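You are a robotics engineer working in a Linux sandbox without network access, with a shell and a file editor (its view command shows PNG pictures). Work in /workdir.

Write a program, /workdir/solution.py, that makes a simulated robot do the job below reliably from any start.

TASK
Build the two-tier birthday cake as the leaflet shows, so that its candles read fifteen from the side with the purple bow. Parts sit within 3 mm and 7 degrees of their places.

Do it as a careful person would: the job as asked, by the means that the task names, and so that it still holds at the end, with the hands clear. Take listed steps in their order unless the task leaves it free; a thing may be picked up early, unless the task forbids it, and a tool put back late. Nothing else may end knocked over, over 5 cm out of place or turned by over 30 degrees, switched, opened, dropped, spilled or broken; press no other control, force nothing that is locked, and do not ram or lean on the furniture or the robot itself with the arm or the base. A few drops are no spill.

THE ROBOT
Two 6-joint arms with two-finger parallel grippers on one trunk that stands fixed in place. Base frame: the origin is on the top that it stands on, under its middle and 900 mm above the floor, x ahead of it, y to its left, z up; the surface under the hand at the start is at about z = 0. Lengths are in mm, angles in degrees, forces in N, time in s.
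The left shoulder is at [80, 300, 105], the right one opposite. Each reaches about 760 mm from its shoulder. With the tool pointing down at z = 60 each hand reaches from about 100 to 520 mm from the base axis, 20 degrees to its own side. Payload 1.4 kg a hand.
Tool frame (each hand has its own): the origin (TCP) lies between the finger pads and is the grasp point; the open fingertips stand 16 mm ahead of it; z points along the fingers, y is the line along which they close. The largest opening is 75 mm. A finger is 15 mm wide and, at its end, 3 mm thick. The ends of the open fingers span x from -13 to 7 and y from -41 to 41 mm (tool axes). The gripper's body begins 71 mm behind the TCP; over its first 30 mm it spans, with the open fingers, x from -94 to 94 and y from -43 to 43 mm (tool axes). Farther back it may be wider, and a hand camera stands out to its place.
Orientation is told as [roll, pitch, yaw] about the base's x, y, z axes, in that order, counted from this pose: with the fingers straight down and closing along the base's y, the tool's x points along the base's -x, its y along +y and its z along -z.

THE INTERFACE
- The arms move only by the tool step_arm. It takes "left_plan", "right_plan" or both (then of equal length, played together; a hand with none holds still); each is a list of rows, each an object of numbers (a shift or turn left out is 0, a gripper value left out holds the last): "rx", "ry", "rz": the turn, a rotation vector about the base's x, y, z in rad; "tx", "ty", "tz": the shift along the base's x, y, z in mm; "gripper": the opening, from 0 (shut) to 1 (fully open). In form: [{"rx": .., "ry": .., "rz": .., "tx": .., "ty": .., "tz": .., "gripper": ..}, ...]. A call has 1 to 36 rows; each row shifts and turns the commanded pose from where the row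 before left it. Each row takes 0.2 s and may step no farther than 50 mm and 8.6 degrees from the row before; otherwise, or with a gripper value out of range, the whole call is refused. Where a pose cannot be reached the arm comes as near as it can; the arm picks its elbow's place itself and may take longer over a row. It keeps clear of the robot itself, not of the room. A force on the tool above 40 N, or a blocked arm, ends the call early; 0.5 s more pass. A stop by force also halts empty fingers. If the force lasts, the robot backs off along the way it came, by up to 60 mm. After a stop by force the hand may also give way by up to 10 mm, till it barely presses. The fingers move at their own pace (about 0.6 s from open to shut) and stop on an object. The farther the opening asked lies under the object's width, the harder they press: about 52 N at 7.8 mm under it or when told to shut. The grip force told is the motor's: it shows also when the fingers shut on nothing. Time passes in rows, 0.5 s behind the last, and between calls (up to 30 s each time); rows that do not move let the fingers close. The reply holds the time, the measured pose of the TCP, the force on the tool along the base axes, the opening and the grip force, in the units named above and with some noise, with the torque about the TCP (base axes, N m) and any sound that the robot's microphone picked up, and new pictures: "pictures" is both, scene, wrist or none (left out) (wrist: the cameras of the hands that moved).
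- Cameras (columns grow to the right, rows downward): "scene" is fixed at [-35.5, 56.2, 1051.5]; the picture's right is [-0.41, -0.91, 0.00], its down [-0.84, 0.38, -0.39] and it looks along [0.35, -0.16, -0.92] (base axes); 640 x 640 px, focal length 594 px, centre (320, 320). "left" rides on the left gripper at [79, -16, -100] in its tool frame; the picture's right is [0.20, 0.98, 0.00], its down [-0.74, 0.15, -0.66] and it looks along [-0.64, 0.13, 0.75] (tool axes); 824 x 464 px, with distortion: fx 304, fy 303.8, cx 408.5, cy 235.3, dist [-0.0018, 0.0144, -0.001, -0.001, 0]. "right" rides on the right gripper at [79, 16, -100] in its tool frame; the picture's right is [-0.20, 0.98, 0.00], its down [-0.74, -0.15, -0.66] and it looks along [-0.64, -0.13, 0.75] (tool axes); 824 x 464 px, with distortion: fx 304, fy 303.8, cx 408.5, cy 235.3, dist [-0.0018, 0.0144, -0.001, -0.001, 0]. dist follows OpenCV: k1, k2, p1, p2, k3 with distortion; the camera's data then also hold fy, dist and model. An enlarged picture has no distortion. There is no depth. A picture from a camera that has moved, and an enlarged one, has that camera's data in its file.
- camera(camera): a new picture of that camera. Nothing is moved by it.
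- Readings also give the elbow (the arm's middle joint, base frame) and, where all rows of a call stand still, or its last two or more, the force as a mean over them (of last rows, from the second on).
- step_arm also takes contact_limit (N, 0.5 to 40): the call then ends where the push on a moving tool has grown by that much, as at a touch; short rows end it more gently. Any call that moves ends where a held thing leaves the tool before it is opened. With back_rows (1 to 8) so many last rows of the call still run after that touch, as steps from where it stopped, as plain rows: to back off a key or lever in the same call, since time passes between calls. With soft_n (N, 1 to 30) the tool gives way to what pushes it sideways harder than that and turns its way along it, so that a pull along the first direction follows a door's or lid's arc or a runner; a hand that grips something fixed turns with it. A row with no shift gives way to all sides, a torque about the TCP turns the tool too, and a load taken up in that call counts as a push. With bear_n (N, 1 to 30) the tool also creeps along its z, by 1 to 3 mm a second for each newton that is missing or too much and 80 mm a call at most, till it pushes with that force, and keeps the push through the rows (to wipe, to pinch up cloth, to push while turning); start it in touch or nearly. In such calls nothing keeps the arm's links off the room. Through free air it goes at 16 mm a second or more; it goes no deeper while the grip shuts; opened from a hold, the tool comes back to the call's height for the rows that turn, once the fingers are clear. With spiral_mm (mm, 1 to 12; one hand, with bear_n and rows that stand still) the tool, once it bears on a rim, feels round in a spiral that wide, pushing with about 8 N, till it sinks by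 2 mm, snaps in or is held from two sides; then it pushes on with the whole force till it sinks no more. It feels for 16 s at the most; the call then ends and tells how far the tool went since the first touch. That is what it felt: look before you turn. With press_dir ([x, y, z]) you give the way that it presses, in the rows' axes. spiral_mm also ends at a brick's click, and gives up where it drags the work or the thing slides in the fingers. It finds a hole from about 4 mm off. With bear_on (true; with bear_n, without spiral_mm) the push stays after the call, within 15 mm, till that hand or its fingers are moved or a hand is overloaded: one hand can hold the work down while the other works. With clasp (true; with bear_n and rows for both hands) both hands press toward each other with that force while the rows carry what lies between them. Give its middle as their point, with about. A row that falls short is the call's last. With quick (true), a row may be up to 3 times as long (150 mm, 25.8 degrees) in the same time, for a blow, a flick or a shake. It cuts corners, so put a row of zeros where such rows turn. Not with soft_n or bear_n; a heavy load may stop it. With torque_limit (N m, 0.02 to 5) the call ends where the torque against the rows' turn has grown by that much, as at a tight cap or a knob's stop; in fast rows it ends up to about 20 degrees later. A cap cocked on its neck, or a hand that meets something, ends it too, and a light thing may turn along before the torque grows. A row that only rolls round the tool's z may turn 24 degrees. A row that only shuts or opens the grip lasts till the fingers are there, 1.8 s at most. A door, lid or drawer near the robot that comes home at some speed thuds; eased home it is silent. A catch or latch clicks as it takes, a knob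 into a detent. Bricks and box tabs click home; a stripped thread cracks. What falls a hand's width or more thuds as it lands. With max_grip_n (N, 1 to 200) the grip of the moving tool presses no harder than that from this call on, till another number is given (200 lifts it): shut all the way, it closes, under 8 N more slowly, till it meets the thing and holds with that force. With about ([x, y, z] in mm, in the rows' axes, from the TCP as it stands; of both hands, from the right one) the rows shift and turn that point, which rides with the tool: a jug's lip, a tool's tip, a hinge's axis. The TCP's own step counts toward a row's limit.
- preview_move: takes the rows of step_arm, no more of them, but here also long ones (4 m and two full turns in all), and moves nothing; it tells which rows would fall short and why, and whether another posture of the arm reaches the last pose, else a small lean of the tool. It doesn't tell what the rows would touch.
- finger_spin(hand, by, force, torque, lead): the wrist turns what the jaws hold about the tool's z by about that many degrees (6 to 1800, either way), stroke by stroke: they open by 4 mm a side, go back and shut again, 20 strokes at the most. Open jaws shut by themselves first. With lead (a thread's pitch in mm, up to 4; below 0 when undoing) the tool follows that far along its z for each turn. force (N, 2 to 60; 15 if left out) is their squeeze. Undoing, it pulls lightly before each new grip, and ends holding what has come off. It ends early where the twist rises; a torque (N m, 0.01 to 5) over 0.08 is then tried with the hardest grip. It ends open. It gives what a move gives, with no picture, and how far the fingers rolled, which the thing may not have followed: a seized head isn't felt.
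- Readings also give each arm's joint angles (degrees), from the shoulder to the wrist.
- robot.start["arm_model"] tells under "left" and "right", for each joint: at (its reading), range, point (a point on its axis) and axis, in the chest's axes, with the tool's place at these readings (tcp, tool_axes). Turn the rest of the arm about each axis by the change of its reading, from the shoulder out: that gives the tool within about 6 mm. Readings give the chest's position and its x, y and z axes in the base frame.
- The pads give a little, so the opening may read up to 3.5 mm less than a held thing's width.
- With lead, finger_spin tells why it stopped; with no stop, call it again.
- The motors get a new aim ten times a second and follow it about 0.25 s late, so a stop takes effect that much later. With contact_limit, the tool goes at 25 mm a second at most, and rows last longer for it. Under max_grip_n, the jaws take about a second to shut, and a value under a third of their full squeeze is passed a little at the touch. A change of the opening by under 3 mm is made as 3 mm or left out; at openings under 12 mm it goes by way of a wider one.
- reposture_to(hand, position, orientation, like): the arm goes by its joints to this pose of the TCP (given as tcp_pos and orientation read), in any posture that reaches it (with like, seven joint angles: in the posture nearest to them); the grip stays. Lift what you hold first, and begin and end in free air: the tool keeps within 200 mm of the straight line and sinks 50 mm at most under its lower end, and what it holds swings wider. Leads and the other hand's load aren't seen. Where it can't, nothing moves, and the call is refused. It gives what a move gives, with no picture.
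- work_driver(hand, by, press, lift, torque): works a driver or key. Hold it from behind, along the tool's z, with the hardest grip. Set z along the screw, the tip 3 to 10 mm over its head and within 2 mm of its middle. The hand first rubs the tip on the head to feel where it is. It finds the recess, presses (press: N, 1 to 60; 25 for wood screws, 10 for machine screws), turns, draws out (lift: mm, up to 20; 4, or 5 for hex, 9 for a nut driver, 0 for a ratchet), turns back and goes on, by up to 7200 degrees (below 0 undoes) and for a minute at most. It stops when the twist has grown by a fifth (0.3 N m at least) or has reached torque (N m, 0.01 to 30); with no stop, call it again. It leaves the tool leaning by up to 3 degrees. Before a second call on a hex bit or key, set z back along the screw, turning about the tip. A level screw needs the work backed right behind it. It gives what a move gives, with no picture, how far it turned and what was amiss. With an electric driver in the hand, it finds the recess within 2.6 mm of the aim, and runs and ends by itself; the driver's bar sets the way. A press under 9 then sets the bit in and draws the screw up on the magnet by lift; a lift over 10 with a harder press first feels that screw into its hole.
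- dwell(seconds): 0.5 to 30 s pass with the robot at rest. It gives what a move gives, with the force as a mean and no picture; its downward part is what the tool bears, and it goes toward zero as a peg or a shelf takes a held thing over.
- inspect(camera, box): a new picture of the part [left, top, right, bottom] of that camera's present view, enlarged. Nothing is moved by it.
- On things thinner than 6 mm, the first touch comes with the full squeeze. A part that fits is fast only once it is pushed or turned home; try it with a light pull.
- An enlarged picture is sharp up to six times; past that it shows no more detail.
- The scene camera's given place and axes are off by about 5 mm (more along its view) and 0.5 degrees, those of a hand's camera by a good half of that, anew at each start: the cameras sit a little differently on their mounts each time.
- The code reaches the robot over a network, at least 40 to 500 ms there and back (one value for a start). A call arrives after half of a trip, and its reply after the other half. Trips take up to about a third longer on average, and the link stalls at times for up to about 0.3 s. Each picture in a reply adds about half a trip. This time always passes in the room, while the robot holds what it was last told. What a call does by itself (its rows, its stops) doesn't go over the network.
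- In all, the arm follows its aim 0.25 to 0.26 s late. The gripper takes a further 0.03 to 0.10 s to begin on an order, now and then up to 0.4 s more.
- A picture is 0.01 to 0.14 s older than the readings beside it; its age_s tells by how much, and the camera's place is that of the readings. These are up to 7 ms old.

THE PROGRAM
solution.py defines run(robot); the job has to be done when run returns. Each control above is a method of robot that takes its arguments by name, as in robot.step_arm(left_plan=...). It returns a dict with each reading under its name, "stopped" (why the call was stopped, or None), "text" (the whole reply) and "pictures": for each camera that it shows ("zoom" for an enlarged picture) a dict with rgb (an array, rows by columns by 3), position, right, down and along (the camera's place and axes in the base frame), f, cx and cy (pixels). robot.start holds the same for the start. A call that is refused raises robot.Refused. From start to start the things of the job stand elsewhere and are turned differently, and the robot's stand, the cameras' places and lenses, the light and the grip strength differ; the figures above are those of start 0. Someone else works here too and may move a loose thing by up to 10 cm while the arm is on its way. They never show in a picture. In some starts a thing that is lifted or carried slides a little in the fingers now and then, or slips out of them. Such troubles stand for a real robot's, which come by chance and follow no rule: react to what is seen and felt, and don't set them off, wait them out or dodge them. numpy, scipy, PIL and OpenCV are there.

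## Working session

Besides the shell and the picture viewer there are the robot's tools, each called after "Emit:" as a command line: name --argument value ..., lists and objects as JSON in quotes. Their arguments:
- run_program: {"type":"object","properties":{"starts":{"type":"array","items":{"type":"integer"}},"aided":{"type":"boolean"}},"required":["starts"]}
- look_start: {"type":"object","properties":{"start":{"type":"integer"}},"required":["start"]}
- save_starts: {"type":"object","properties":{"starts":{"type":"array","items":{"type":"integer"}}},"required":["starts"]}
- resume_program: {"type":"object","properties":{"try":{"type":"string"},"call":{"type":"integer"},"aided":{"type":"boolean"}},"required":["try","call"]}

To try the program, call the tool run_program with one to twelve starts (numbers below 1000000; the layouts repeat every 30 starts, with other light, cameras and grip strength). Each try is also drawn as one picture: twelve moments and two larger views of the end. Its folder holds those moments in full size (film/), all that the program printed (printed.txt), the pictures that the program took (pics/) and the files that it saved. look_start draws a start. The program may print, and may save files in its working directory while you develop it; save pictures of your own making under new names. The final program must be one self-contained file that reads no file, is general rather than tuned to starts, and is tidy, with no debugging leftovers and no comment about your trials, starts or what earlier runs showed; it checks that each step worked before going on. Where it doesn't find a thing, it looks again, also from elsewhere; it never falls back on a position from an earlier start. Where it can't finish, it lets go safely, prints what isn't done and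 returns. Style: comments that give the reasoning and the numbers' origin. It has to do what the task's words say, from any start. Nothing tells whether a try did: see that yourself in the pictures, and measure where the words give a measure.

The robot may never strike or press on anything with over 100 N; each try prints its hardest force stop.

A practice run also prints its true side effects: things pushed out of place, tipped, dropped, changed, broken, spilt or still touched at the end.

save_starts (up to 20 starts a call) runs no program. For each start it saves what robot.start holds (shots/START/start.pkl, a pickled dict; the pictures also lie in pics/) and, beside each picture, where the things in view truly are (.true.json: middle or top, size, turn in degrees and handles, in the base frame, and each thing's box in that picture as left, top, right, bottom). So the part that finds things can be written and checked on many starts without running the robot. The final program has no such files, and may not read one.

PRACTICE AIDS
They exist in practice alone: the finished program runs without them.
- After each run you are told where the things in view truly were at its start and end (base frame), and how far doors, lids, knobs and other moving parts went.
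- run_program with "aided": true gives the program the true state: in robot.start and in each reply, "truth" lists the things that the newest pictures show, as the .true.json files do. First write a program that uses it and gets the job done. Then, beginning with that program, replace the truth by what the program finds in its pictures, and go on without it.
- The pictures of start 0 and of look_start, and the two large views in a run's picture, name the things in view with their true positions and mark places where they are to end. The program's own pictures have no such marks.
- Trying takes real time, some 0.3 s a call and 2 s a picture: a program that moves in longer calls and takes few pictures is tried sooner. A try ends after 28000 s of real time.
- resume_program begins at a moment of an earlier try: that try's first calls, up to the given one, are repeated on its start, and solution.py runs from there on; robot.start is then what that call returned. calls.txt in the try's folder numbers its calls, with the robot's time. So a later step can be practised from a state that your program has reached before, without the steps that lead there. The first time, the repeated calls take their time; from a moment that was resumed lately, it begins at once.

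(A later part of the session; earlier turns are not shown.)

```bash
cd /workdir; ls; wc -l src/*.py exp/*.py
```

```text
__pycache__
build
build.py
cal0.py
cal1.py
cm.py
dv.py
ed.py
exp
fitk.py
g0.py
jl.py
kin0.py
lg.py
mont.py
pics
rect.py
rp.py
runs
shots
solution.py
src
start0
surv.py
tmp
tr.py
   181 src/a_geo.py
   238 src/b_shapes.py
   437 src/c_vision.py
   320 src/d_find.py
   164 src/e_plan.py
   231 src/e_take.py
   244 src/f_move.py
   185 src/g_look.py
   318 src/h_job.py
    63 exp/ba.py
    19 exp/m1.py
     8 exp/t1.py
    16 exp/t10.py
    20 exp/t11.py
    24 exp/t12.py
    23 exp/t13.py
     5 exp/t14.py
    17 exp/t15.py
    19 exp/t16.py
    22 exp/t17.py
    17 exp/t18.py
    11 exp/t19.py
     8 exp/t2.py
    13 exp/t20.py
    26 exp/t21.py
     9 exp/t22.py
    24 exp/t23.py
    11 exp/t24.py
     8 exp/t25.py
    16 exp/t26.py
    18 exp/t3.py
    12 exp/t4.py
    24 exp/t5.py
     6 exp/t6.py
    23 exp/t7.py
    15 exp/t8.py
    13 exp/t9.py
   108 exp/tail.py
    28 exp/x1.py
    78 exp/x2.py
    24 exp/x3.py
    38 exp/x4.py
  3084 total
```

```bash
cd /workdir; cat src/h_job.py
```

```text
# ---------------------------------------------------------------- the job

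# How far a part's tip may miss and still be led in: the hole's half width less the tip's.
CATCH = {PILLAR: 4.5, SMALL_CAKE: 2.2, CROWN: 2.2, **dict.fromkeys(ROSES.values(), 3), **dict.fromkeys(CANDLES.values(), 2)}
TRIES = 9            # for each place


class Place:
    """Where a part belongs: at a pose in the frame of one of the cakes, in a step of the leaflet."""

    def __init__(self, step, shape, base, *position):
        self.step, self.shape, self.base, self.local = step, shape, base, pose(position)
        self.thing = None


class Job:
    def __init__(self, robot):
        self.rig = Rig(robot)
        self.world, self.arms, self.eyes = self.rig.world, self.rig.arms, Lookout(self.rig)
        self.aim = None          # the place that the part in hand is meant for
        self.places = [
            *(Place(2, PILLAR, BIG_CAKE, x, y, BIG_TOP - 32) for x, y in PILLAR_HOLES),
            *(Place(3, ROSES[name], BIG_CAKE, x, y, BIG_TOP - 24) for name, holes in ROSE_HOLES.items() for x, y in holes),
            Place(4, SMALL_CAKE, BIG_CAKE, 0, 0, BIG_TOP + 62 - SMALL_PEG),
            Place(5, CROWN, SMALL_CAKE, 0, 0, SMALL_TOP),
            *(Place(6, CANDLES[name], SMALL_CAKE, x, y, SMALL_TOP - CANDLE_PEG) for name, (x, y) in SLOTS.items())]

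    def base(self, place):
        return self.world.named(place.base)[0]

    def seat(self, place):
        return self.base(place).T @ place.local

    def sits(self, place, thing):
        """Whether a part is measured to be in a place: the task's limits, and half a mm for the measuring."""
        off = inv(self.seat(place) @ thing.shape.middle) @ self.world.where(thing) @ thing.shape.middle
        turn = angle_between(off[:3, 2], UP) if thing.shape.round else np.linalg.norm(to_twist(off)[3:])
        return np.linalg.norm(off[:2, 3]) < 3.5 and abs(off[2, 3]) < 3 and turn < 7 * DEG

    def loose(self, shape):
        return [t for t in self.world.named(shape) if t not in [place.thing for place in self.places]]

    # -- gripping

    def take(self, plan):
        """Grips a part where it lies, or from the other hand."""
        thing, hand, giver, arm = plan.thing, plan.hand, plan.thing.hand, self.arms[plan.hand]

        def tool(back):
            return self.world.where(thing) @ plan.grip @ pose((0, 0, -back))

        self.rig.go(hand, self.world.readings_for(hand, tool(BACK)), plan.width + SPARE, ask=giver is None)
        outside = arm.tool
        try:
            for back in (BACK / 2, 0):
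                self.confirm(plan, first=back > 0)
                arm.slide(tool(back), plan.width + SPARE)
                arm.settle(tool(back), np.zeros(3), np.diag([1, 1, 0.7, 25, 25, 25]), 2.5 if back else 1.5, 3)
            arm.shut(gently=thing.shape is SMALL_CAKE)
            if not (arm.holds() and plan.width - 7 < arm.state.width < plan.width + 6):
                self.world.shunned[hand].append(arm.state.q)
                raise Astray(thing, f"the fingers missed the {thing.shape.name}")
        except Setback:
            arm.open_to(plan.width + SPARE)
            arm.slide(outside)
            raise
        self.world.hand_to(thing, hand)
        if giver:
            self.withdraw(giver)
        else:
            arm.slide(shifted(arm.tool, lift_height(thing.shape, self.world.where(thing)) * UP))
        self.gauge(thing)

    def confirm(self, plan, first):
        """Checks from close by that a part is as the plan has it, and that the grip still has room."""
        thing = plan.thing
        if thing.hand:
            self.eyes.gauge(thing, [plan.hand, thing.hand][:1 + first], (0.7, 2) if first else (0.2, 0.5))
            return
        before = thing.T
        if self.eyes.look(plan.hand, thing)[0] < (thing.enough if first else FITS):
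            raise Astray(thing, f"the {thing.shape.name} is not as it was")
        space, tools = Space(self.world, plan.hand, [thing], []), np.array([before, thing.T]) @ plan.grip
        was, now = space.gap(space.joints(tools), plan.width + SPARE)
        if now < min(was, 0) - 3:
            raise Setback(f"the {thing.shape.name} calls for another grip")

    def gauge(self, thing):
        """Makes sure of a part's pose in the hand; where the hand's own camera cannot, the other helps."""
        hand, eyes = thing.hand, []
        if self.eyes.gauge(thing, [hand], (1.5, 4)):
            return
        for _ in range(3):
            eyes.append(self.world.camera(self.rig.views[-1 - bool(eyes)])[:3, 3])
            seen = self.eyes.view_from(OTHER[hand], apply(self.world.where(thing), thing.shape.skin), eyes, without=[thing], rise=(5, 60))
            if self.eyes.gauge(thing, [OTHER[hand]] * seen + [hand], (1.5, 4)):
                return
        self.lay_down(thing)
        raise Astray(thing, f"the {thing.shape.name} could not be made out in the hand")

    def withdraw(self, hand):
        """Eases the arm, so that it does not spring, opens the fingers and backs them out."""
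        arm = self.arms[hand]
        arm.shift_joints(np.zeros(6))
        arm.open_to(arm.state.width + LET_GO + 2)
        arm.slide(arm.tool @ pose((0, 0, -BACK)))

    def let_go(self, thing):
        hand = thing.hand
        self.world.hand_to(thing, None)
        self.withdraw(hand)

    def set_down(self, thing, T):
        hand, arm = thing.hand, self.arms[thing.hand]
        self.rig.go(hand, self.world.readings_for(hand, shifted(T, 26 * UP) @ inv(thing.T), arm.load))
        self.eyes.gauge(thing, [hand], (1, 2))
        for height in (12, -2):
            arm.slide(shifted(T, height * UP) @ inv(thing.T), step=5)
            arm.settle(shifted(T, height * UP) @ inv(thing.T), thing.T[:3, 3], np.diag([1, 1, 0.1, 40, 40, 40]), 2.5, 3 * (height > 0))
        self.let_go(thing)
        self.world.reset(thing, T, (3, 3, 1, 1, 1, 4))
        self.eyes.look(hand, thing)

    def lay_down(self, thing):
        """Frees the hand: the small cake goes back where it stood, any other part onto the bare table."""
        T = thing.stood if thing.shape is SMALL_CAKE else resting_place(self.world, thing)
        if T is None:
            raise Setback(f"no room to lay the {thing.shape.name} down")
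        self.set_down(thing, T)

    # -- placing

    def put(self, plan, place):
        """Lowers a held part into its seat, watched by both cameras."""
        thing, hand, arm, depth = plan.thing, plan.hand, self.arms[plan.hand], SINKS[place.shape]
        base, turn = self.base(place), plan.grip @ plan.thing.T

        def tool(height, aside=(0, 0)):
            return shifted(self.seat(place), (*aside, height)) @ turn @ inv(thing.T)

        def height():
            return self.world.where(thing)[2, 3] - self.seat(place)[2, 3]

        def gauge(spread_):
            if not self.eyes.gauge(thing, [OTHER[hand], hand], spread_, base):
                raise Setback(f"the {thing.shape.name} cannot be made out above its place")

        self.rig.go(hand, self.world.readings_for(hand, tool(depth + 18), arm.load))
        sweep = [self.world.arm_solids(hand, ArmState(self.world.readings_for(hand, T), 0, arm.state.width + LET_GO))
                 for T in (tool(depth + 18), tool(0), tool(0) @ pose((0, 0, -BACK)))]
        self.eyes.view_from(OTHER[hand], apply(shifted(self.seat(place), (depth + 4) * UP), thing.shape.skin),
                            apply(tool(0), CAMERA[hand][None, :3, 3]), sweep, [thing], rise=(15, 50))
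        gauge((2.5, 5))
        try:
            # If the measured spot is missed twice, spots round it are tried.
            for aside in np.vstack([np.zeros((2, 2)), circle(0.8 * CATCH[thing.shape], 0, n=5)[[0, 2, 4, 1, 3], :2]]):
                arm.slide(tool(depth + 6, aside))
                gauge((0.5, 1))
                arm.poke(tool(depth, aside), thing.T[:3, 3], 45 if thing.shape is SMALL_CAKE else 20, CATCH[thing.shape] / 3)
                # Short steps keep the push under 7 N, should the part stand on the hole's rim.
                while depth - 3 > (before := height()) > 1:
                    arm.slide(tool(max(before - (6 if before > depth - 8 else 10), -3)), step=4)
                    if height() > before - 2:
                        break
                if height() < max(depth - 12, 3.5):
                    gauge((2, 3))
                    if height() < max(depth - 12, 3.5):
                        break
                arm.slide(shifted(arm.tool, (depth + 5 - height()) * UP))
                self.world.loosen(thing, (1, 2.5))
            else:
                self.world.shunned[hand].append(arm.state.q)
                raise Setback(f"the {thing.shape.name} does not find its way in")
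            if height() > 1.5:
                arm.slide(tool(max(height() - 10, -4)), step=4)
        except Setback:
            arm.slide(shifted(arm.tool, max(depth + 18 - height(), 0) * UP))
            raise
        self.let_go(thing)
        # Let go, the part drops home and rights itself.
        T = self.seat(place) @ pose(R=rot(2, to_twist(inv(self.seat(place)) @ thing.T)[5] * thing.shape.round))
        self.world.reset(thing, T, (1, 1, 3, 2, 2, 2))
        shares = [self.eyes.look(camera, base, thing)[1] for camera in (OTHER[hand], hand)]
        if not any(share >= FITS for share in shares):
            raise Astray(thing, f"the {thing.shape.name} is not seen in its place")
        if not self.sits(place, thing):
            raise Setback(f"the {thing.shape.name} does not sit right")

    def carry(self, thing, place):
        """Gets a held part into its place, from hand to hand if need be."""
        for _ in range(5):
            plan = plan_held(self.world, thing, self.seat(place))
            if plan.cost == np.inf:
                break
            if plan.at is None:
                return self.put(plan, place)
            self.rig.go(thing.hand, self.world.readings_for(thing.hand, plan.at @ inv(thing.T)))
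            self.take(plan)
        self.lay_down(thing)
        raise Astray(thing, f"the {thing.shape.name} could not be got to its place with that grip")

    def hardest_first(self, places):
        """A place that its neighbours would make hard to reach is filled before them."""
        def cost(place):
            others = [p.shape.solids.at(self.seat(p)) for p in places if p is not place]
            return min(place_costs(self.world, hand, place.shape, Grips.of(place.shape), self.seat(place), others).min()
                       for hand in HANDS)

        return sorted(places, key=cost, reverse=True) if len(places) > 1 else places

    def fetch(self, places):
        """Picks up a part for one of these places."""
        known = [place for place in self.hardest_first(places) if self.loose(place.shape)]
        if not known:
            return self.eyes.seek_everywhere()
        options = []
        for bold, place in itertools.product((False, True), known):
            options.append((plan_pick(self.world, self.loose(place.shape), self.seat(place), bold), place))
            if options[-1][0].cost < 5 * HANDOVER_COST:
                break
        plan, place = min(options, key=lambda option: option[0].cost)
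        if plan.cost == np.inf:
            self.world.shunned = {hand: [] for hand in HANDS}
            raise Astray(self.loose(place.shape)[0], f"no grip suits the {place.shape.name}")
        self.aim, plan.thing.stood = place, plan.thing.T
        self.take(plan)
        if plan.at is not None:
            self.set_down(plan.thing, plan.at)

    def fill(self, places):
        """One attempt to fill one of these places, from whatever state the last one left."""
        held = [t for t in self.world.things if t.hand]
        if not held:
            self.fetch(places)
        for thing in [t for t in self.world.things if t.hand]:
            self.carry(thing, self.aim)

    def recover(self, setback):
        """Makes the model true again after a setback."""
        lost = [setback.thing] if isinstance(setback, Astray) and not setback.thing.hand else []
        for thing in [t for t in self.world.things if t.hand]:
            self.arms[thing.hand].send(np.zeros((3, 6)))
            if not self.arms[thing.hand].holds():
                self.world.hand_to(thing, None)
                lost.append(thing)
        for thing in lost:
            self.eyes.seek(thing)

    def open_places(self):
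        """The places still to be filled in the first unfinished step of the leaflet."""
        for step in sorted({place.step for place in self.places}):
            places = [place for place in self.places if place.step == step]
            for place in places:
                if place.thing not in self.world.things:
                    place.thing = next((t for t in self.loose(place.shape) if not t.hand and self.sits(place, t)), None)
                    if place.thing:
                        self.world.shunned = {hand: [] for hand in HANDS}
            if not all(place.thing for place in places):
                return [place for place in places if not place.thing]
        return []

    def review(self):
        """Looks at the finished cake from several sides. A part that no view finds in its place is sought anew."""
        places, eyes, shares = [place for place in self.places if place.shape is not PILLAR], [], []
        things = [place.thing for place in places]
        points = np.vstack([apply(t.T, t.shape.skin[:8]) for t in things])
        for thing in things:
            self.world.loosen(thing, (1, 2))
        for hand in HANDS:
            for _ in range(2):
                if self.eyes.view_from(hand, points, eyes, without=things, distance=(230, 330), rise=(10, 45)):
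                    shares.append(self.eyes.look(hand, *things))
                    eyes.append(self.world.camera(self.rig.views[-1])[:3, 3])
            self.rig.make_way(hand)
        for place, seen in zip(places, np.transpose(shares)):
            if (seen < FITS).sum() > 1 and not (seen >= FITS).any() or not self.sits(place, place.thing):
                raise Astray(place.thing, f"the {place.shape.name} has not stayed in its place")

    def build(self):
        """Works through the leaflet; tells whether all is done."""
        tries = collections.Counter()
        while True:
            places = self.open_places()
            state = sum(place.thing is not None for place in self.places)
            tries[state] += 1
            if tries[state] > TRIES:
                return False
            try:
                if not places:
                    self.review()
                    return True
                self.fill(places)
            except Setback as setback:
                print(setback)
                with contextlib.suppress(Setback):
                    self.recover(setback)

    def stand_clear(self):
        for thing in [t for t in self.world.things if t.hand] * 3:
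            with contextlib.suppress(Setback):
                if thing.hand:
                    self.lay_down(thing)
        for hand in HANDS * 2:
            with contextlib.suppress(Setback):
                self.rig.make_way(hand)


def run(robot):
    job = Job(robot)
    try:
        job.eyes.survey()
    except Setback as setback:
        print(f"Nothing is built: {setback}.")
        return
    done = job.build()
    job.stand_clear()
    missing = [place.shape.name for place in job.places if place.thing not in job.world.things]
    print("The cake is built." if done else f"Not done: {', '.join(missing) or 'the last check'}.")
```

```bash
cd /workdir; cat src/f_move.py
```

```text
# ---------------------------------------------------------------- moving

class Setback(Exception):
    """A step did not work. What follows is to look again and plan anew."""


class Astray(Setback):
    """A thing is not where or how it was thought to be."""

    def __init__(self, thing, message):
        super().__init__(message)
        self.thing = thing


# Measured by comparing aims with readings: a joint yields by SAG for each N m that its motor does
# not expect, and stays put till its aim is ahead by FRICTION and 18 % of what its load would yield.
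SAG = np.array([0.7, 0.7, 0.7, 1.8, 5.7, 5.7]) * DEG
FRICTION = np.array([0.35, 0.25, 0.28, 0.65, 0.6, 0.66]) * DEG
JOINT_SETS = [list(s) for n in (1, 2, 3, 6) for s in itertools.combinations(range(6), n)]


def tool_reading(reply, hand):
    R = Rotation.from_euler("xyz", reply[hand + "_orientation"], degrees=True).as_matrix()
    return pose(reply[hand + "_tcp_pos"], R @ TOOL_DOWN)


def steps_of(poses):
    """The shifts and turns, in the base's axes, that lead from each pose to the next."""
    turns = Rotation.from_matrix(poses[1:, :3, :3] @ poses[:-1, :3, :3].transpose(0, 2, 1)).as_rotvec()
    return np.hstack([np.diff(poses[:, :3, 3], axis=0), turns])


def rows_of(steps):
    return [dict(zip(("tx", "ty", "tz", "rx", "ry", "rz"), map(float, step))) for step in steps]


def rows_needed(steps):
    """In rows of 47 mm and 8.2 degrees: a little under the interface's limits."""
    return np.maximum(np.linalg.norm(steps[:, :3], axis=1) / 47, np.linalg.norm(steps[:, 3:], axis=1) / (8.2 * DEG))


class Arm:
    """One arm: it turns wanted joint readings into rows, and makes up for the joints' friction."""

    def __init__(self, rig, hand):
        self.rig, self.hand, self.aim = rig, hand, tool_reading(rig.robot.start, hand)
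        self.lead, self.travel, self.bias, self.squeeze = np.zeros(6), np.zeros(6), np.zeros(6), 0.0

    @property
    def load(self):
        return sum(MASS[t.shape] for t in self.rig.world.things if t.hand == self.hand)

    @property
    def state(self):
        return self.rig.world.arms[self.hand]

    @property
    def tool(self):
        return self.rig.world.tool(self.hand)

    def send(self, steps, width=None, **options):
        for first in range(0, len(steps), 36):
            rows = rows_of(steps[first:first + 36])
            if width is not None:
                rows[0]["gripper"] = float(np.clip(width / 75, 0, 1))
            reply = self.rig.robot.step_arm(**{self.hand + "_plan": rows}, **options)
            self.rig.read(reply)
            if reply["stopped"] or "out of reach" in reply["text"]:
                self.take_bearings(reply)
                raise Setback(f"the {self.hand} arm stopped: {reply['stopped'] or 'out of reach'}")

    def take_bearings(self, reply):
        """After a stop the aim is the measured pose. After a shortfall it has to be made so."""
        self.aim, self.lead, self.bias = tool_reading(reply, self.hand), np.zeros(6), np.zeros(6)
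        if not reply["stopped"]:
            self.rig.world.shunned[self.hand].append(self.state.q)
            with contextlib.suppress(self.rig.robot.Refused):
                self.rig.read(self.rig.robot.reposture_to(
                    hand=self.hand, position=reply[self.hand + "_tcp_pos"], orientation=reply[self.hand + "_orientation"],
                    like=reply[self.hand + "_joint angles"]))

    def follow(self, path, width=None, rest=1):
        """Goes through readings, a row for each, with each joint's aim ahead by its friction."""
        aims, before = [], self.state.q
        for q in path:
            self.lead = np.clip(self.lead + (q - before) / (0.1 * DEG), -1, 1)
            self.travel = np.clip(self.travel + (q - before) / (0.5 * DEG), -1, 1)
            weight = weight_torques(q, self.load)
            friction = FRICTION + 0.18 * SAG * np.abs(weight) + self.bias
            aim = q + friction * self.lead - SAG * (weight - 0.96 * weight_torques(q, 0))
            aims.append(np.clip(aim, JOINT_MIN + DEG, JOINT_MAX - DEG))
            before = q
        poses = np.concatenate([self.aim[None], forward(self.hand, np.array(aims))])
        steps = steps_of(poses)
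        parts = np.maximum(np.ceil(rows_needed(steps)), 1).astype(int)
        self.aim = poses[-1]
        self.send(np.vstack([np.repeat(steps / parts[:, None], parts, axis=0), np.zeros((rest, 6))]), width)

    def path_along(self, legs, pace=1.0):
        """A route's readings row by row, easing into and out of each leg so that no corner is cut."""
        path = []
        for leg in legs:
            count = max(1.5 * rows_needed(steps_of(forward(self.hand, leg))).max() * (len(leg) - 1),
                        np.abs(leg[-1] - leg[0]).max() / (8 * DEG))
            u = np.linspace(0, 1, int(count / pace) + 3)[1:]
            at = (u - 0.5 * np.sin(2 * np.pi * u) / (2 * np.pi)) * (len(leg) - 1)
            path.append(np.array([np.interp(at, range(len(leg)), joint) for joint in leg.T]).T)
        return np.vstack(path)

    def may_follow(self, path):
        """Asks the robot, which has its own idea of how near an arm may come to the rest of it."""
        path = path[np.linspace(0, len(path) - 1, min(len(path), 36)).astype(int)]
        rows = rows_of(steps_of(np.concatenate([self.aim[None], forward(self.hand, path)])))
        try:
            short = re.search(r"fall short: row (\d+)", self.rig.robot.preview_move(**{self.hand + "_plan": rows})["text"])
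        except self.rig.robot.Refused:
            return True
        if short:
            self.rig.world.shunned[self.hand].append(path[int(short[1]) - 1])
        return not short

    def readings_for(self, tool):
        """The readings at a nearby pose of the tool, with the play that the way there takes up."""
        world, q = self.rig.world, self.state.q
        for _ in range(2):
            q = world.readings_for(self.hand, tool, self.load,
                                   np.clip(self.travel + (q - self.state.q) / (0.5 * DEG), -1, 1), 1)
        return q

    def slide(self, goal, width=None, step=9.0, rest=1):
        """Takes the tool straight to a pose, `step` mm a row."""
        start = self.tool
        twist = to_twist(inv(start) @ goal)
        count = int(max(np.linalg.norm(twist[:3]), 200 * np.linalg.norm(twist[3:])) / step) + 1
        self.follow(self.readings_for(start @ from_twist(np.linspace(0, 1, count + 1)[1:, None] * twist)), width, rest=rest)

    def shift_joints(self, change):
        """Moves some joints a little. The others are eased off their friction, so that they stay."""
        wanted, moved = self.state.q + change, change != 0
        self.lead = np.where(moved, np.sign(change), 0.3 * self.lead)
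        self.follow([wanted])
        return (wanted - self.state.q) * np.sign(change)

    def effects(self, point):
        """6 x 6: how each joint shifts a point of the tool and turns the tool, in the base's axes."""
        return joint_twists(self.hand, self.rig.world.true_joints(self.hand, self.state), pose(apply(self.tool, point[None])[0]))

    def settle(self, goal, point, weights, within, tries):
        """Corrects the tool's pose till the weighted miss of a point on it is `within` of its goal.

        A joint that is moved lands some 0.2 degrees off, so the fewest that will do are moved.
        """
        for left in range(tries, -1, -1):
            miss = weights @ steps_of(np.array([self.tool @ pose(point), goal @ pose(point)]))[0]
            if np.linalg.norm(miss) < within or not left:
                return np.linalg.norm(miss)
            J, changes = weights @ self.effects(point), np.zeros((len(JOINT_SETS), 6))
            for change, joints in zip(changes, JOINT_SETS):
                change[joints] = np.linalg.solve(J[:, joints].T @ J[:, joints] + 100 * np.eye(len(joints)), J[:, joints].T @ miss)
            expected = ((changes @ J.T - miss) ** 2).sum(1) + (0.12 * DEG) ** 2 * (changes != 0) @ (J ** 2).sum(0)
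            short = self.shift_joints(changes[expected.argmin()])
            self.bias = np.clip(self.bias + 0.5 * short, -0.4 * DEG, 0.5 * DEG)

    def poke(self, goal, tip, lever, within):
        """Takes a held part's tip 6 mm past its goal at a hole's mouth, from 4 mm above.

        Only the shoulder makes that stroke, so that the other joints' friction keeps the aim
        true; its arc is allowed for. lever: how far from the tip a turn's error tells.
        """
        arc = self.effects(tip)[:3, 1]
        weights = np.diag([1, 1, 0.3, lever, lever, lever])
        weights[:2, 2] = -arc[:2] / arc[2]
        self.settle(shifted(goal, 4 * arc / arc[2]), tip, weights, within, 8)
        above = apply(self.tool, tip[None])[0, 2] - apply(goal, tip[None])[0, 2]
        self.shift_joints(np.eye(6)[1] * -(above + 6) / arc[2])

    def open_to(self, width):
        self.send(np.zeros((2, 6)), width)

    def shut(self, gently):
        """Grips. The small cake needs 4.5 N on its dowel, which is then 10 mm thick, and is dented from 7 N on.

        The limit on the force is passed at the touch, so the fingers come from close by, slowly, and
        are sent no farther than the cake bears. They then hold with two thirds of the last limit.
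        """
        if not gently:
            return self.send(np.zeros((6, 6)), 0, max_grip_n=25)
        self.open_to(15.5)
        for width, limit in ((8.7, 7), (None, 9.5)):
            self.send(np.zeros((2, 6)), width, max_grip_n=limit)
            self.rig.read(self.rig.robot.dwell(seconds=2.5))

    def holds(self):
        return self.state.width > 0.8 and self.squeeze > 1.5


class Rig:
    """Both arms with their cameras, and the filter that they feed."""

    def __init__(self, robot):
        self.robot, self.arms = robot, {}
        self.world = World({hand: ArmState(inverse(hand, tool_reading(robot.start, hand)), np.zeros(6),
                                           robot.start[hand + "_gripper_width"]) for hand in HANDS})
        self.arms = {hand: Arm(self, hand) for hand in HANDS}
        self.views = [View(hand, robot.start["pictures"][hand], self.world.arms) for hand in HANDS]

    def read(self, reply):
        for hand, arm in self.arms.items():
            arm.squeeze = reply[hand + "_finger_force"]
            self.world.arm_moved(hand, ArmState(inverse(hand, tool_reading(reply, hand)), arm.travel,
                                                reply[hand + "_gripper_width"], arm.load))

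    def picture(self, hand):
        # A row that stands still lets the arm come to rest, and gives readings along with the picture.
        reply = self.robot.step_arm(**{hand + "_plan": [{"tx": 0}]}, pictures="wrist")
        self.read(reply)
        self.views = self.views[-35:] + [View(hand, reply["pictures"][hand], self.world.arms)]
        return self.views[-1]

    def space(self, hand, extra=()):
        other = OTHER[hand]
        return Space(self.world, hand, others=[self.world.arm_solids(other, self.world.arms[other]), *extra])

    def go(self, hand, q, width=None, extra=(), ask=True):
        """Takes an arm to readings q by a clear route. With `ask`, the other arm makes way if need be."""
        arm = self.arms[hand]
        level = any(t.hand == hand and t.shape is SMALL_CAKE for t in self.world.things)
        wide, alone = max(arm.state.width, width or 0), Space(self.world, hand, others=list(extra))
        for attempt in range(4):
            if ask and (attempt or self.space(hand, extra).gap(q[None], wide)[0] < alone.gap(q[None], wide, MARGIN)[0] - 2):
                self.make_way(OTHER[hand], extra)
            space = self.space(hand, extra)
            legs = (level_route(space, wide, arm.tool, self.world.chain_at(hand, q, space.load)[0]) if level
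                    else route(space, wide, arm.state.q, q))
            if legs is not None and arm.may_follow(path := arm.path_along(legs, 0.5 if level else 1)):
                arm.bias = np.zeros(6)
                return arm.follow(path, width)
            if legs is None and (attempt or not ask):
                break
        raise Setback(f"no clear route for the {hand} arm")

    def make_way(self, hand, extra=()):
        if not any(t.hand == hand for t in self.world.things) and np.abs(self.world.arms[hand].q - PARK[hand]).max() > 5 * DEG:
            self.go(hand, PARK[hand], extra=extra, ask=False)
```

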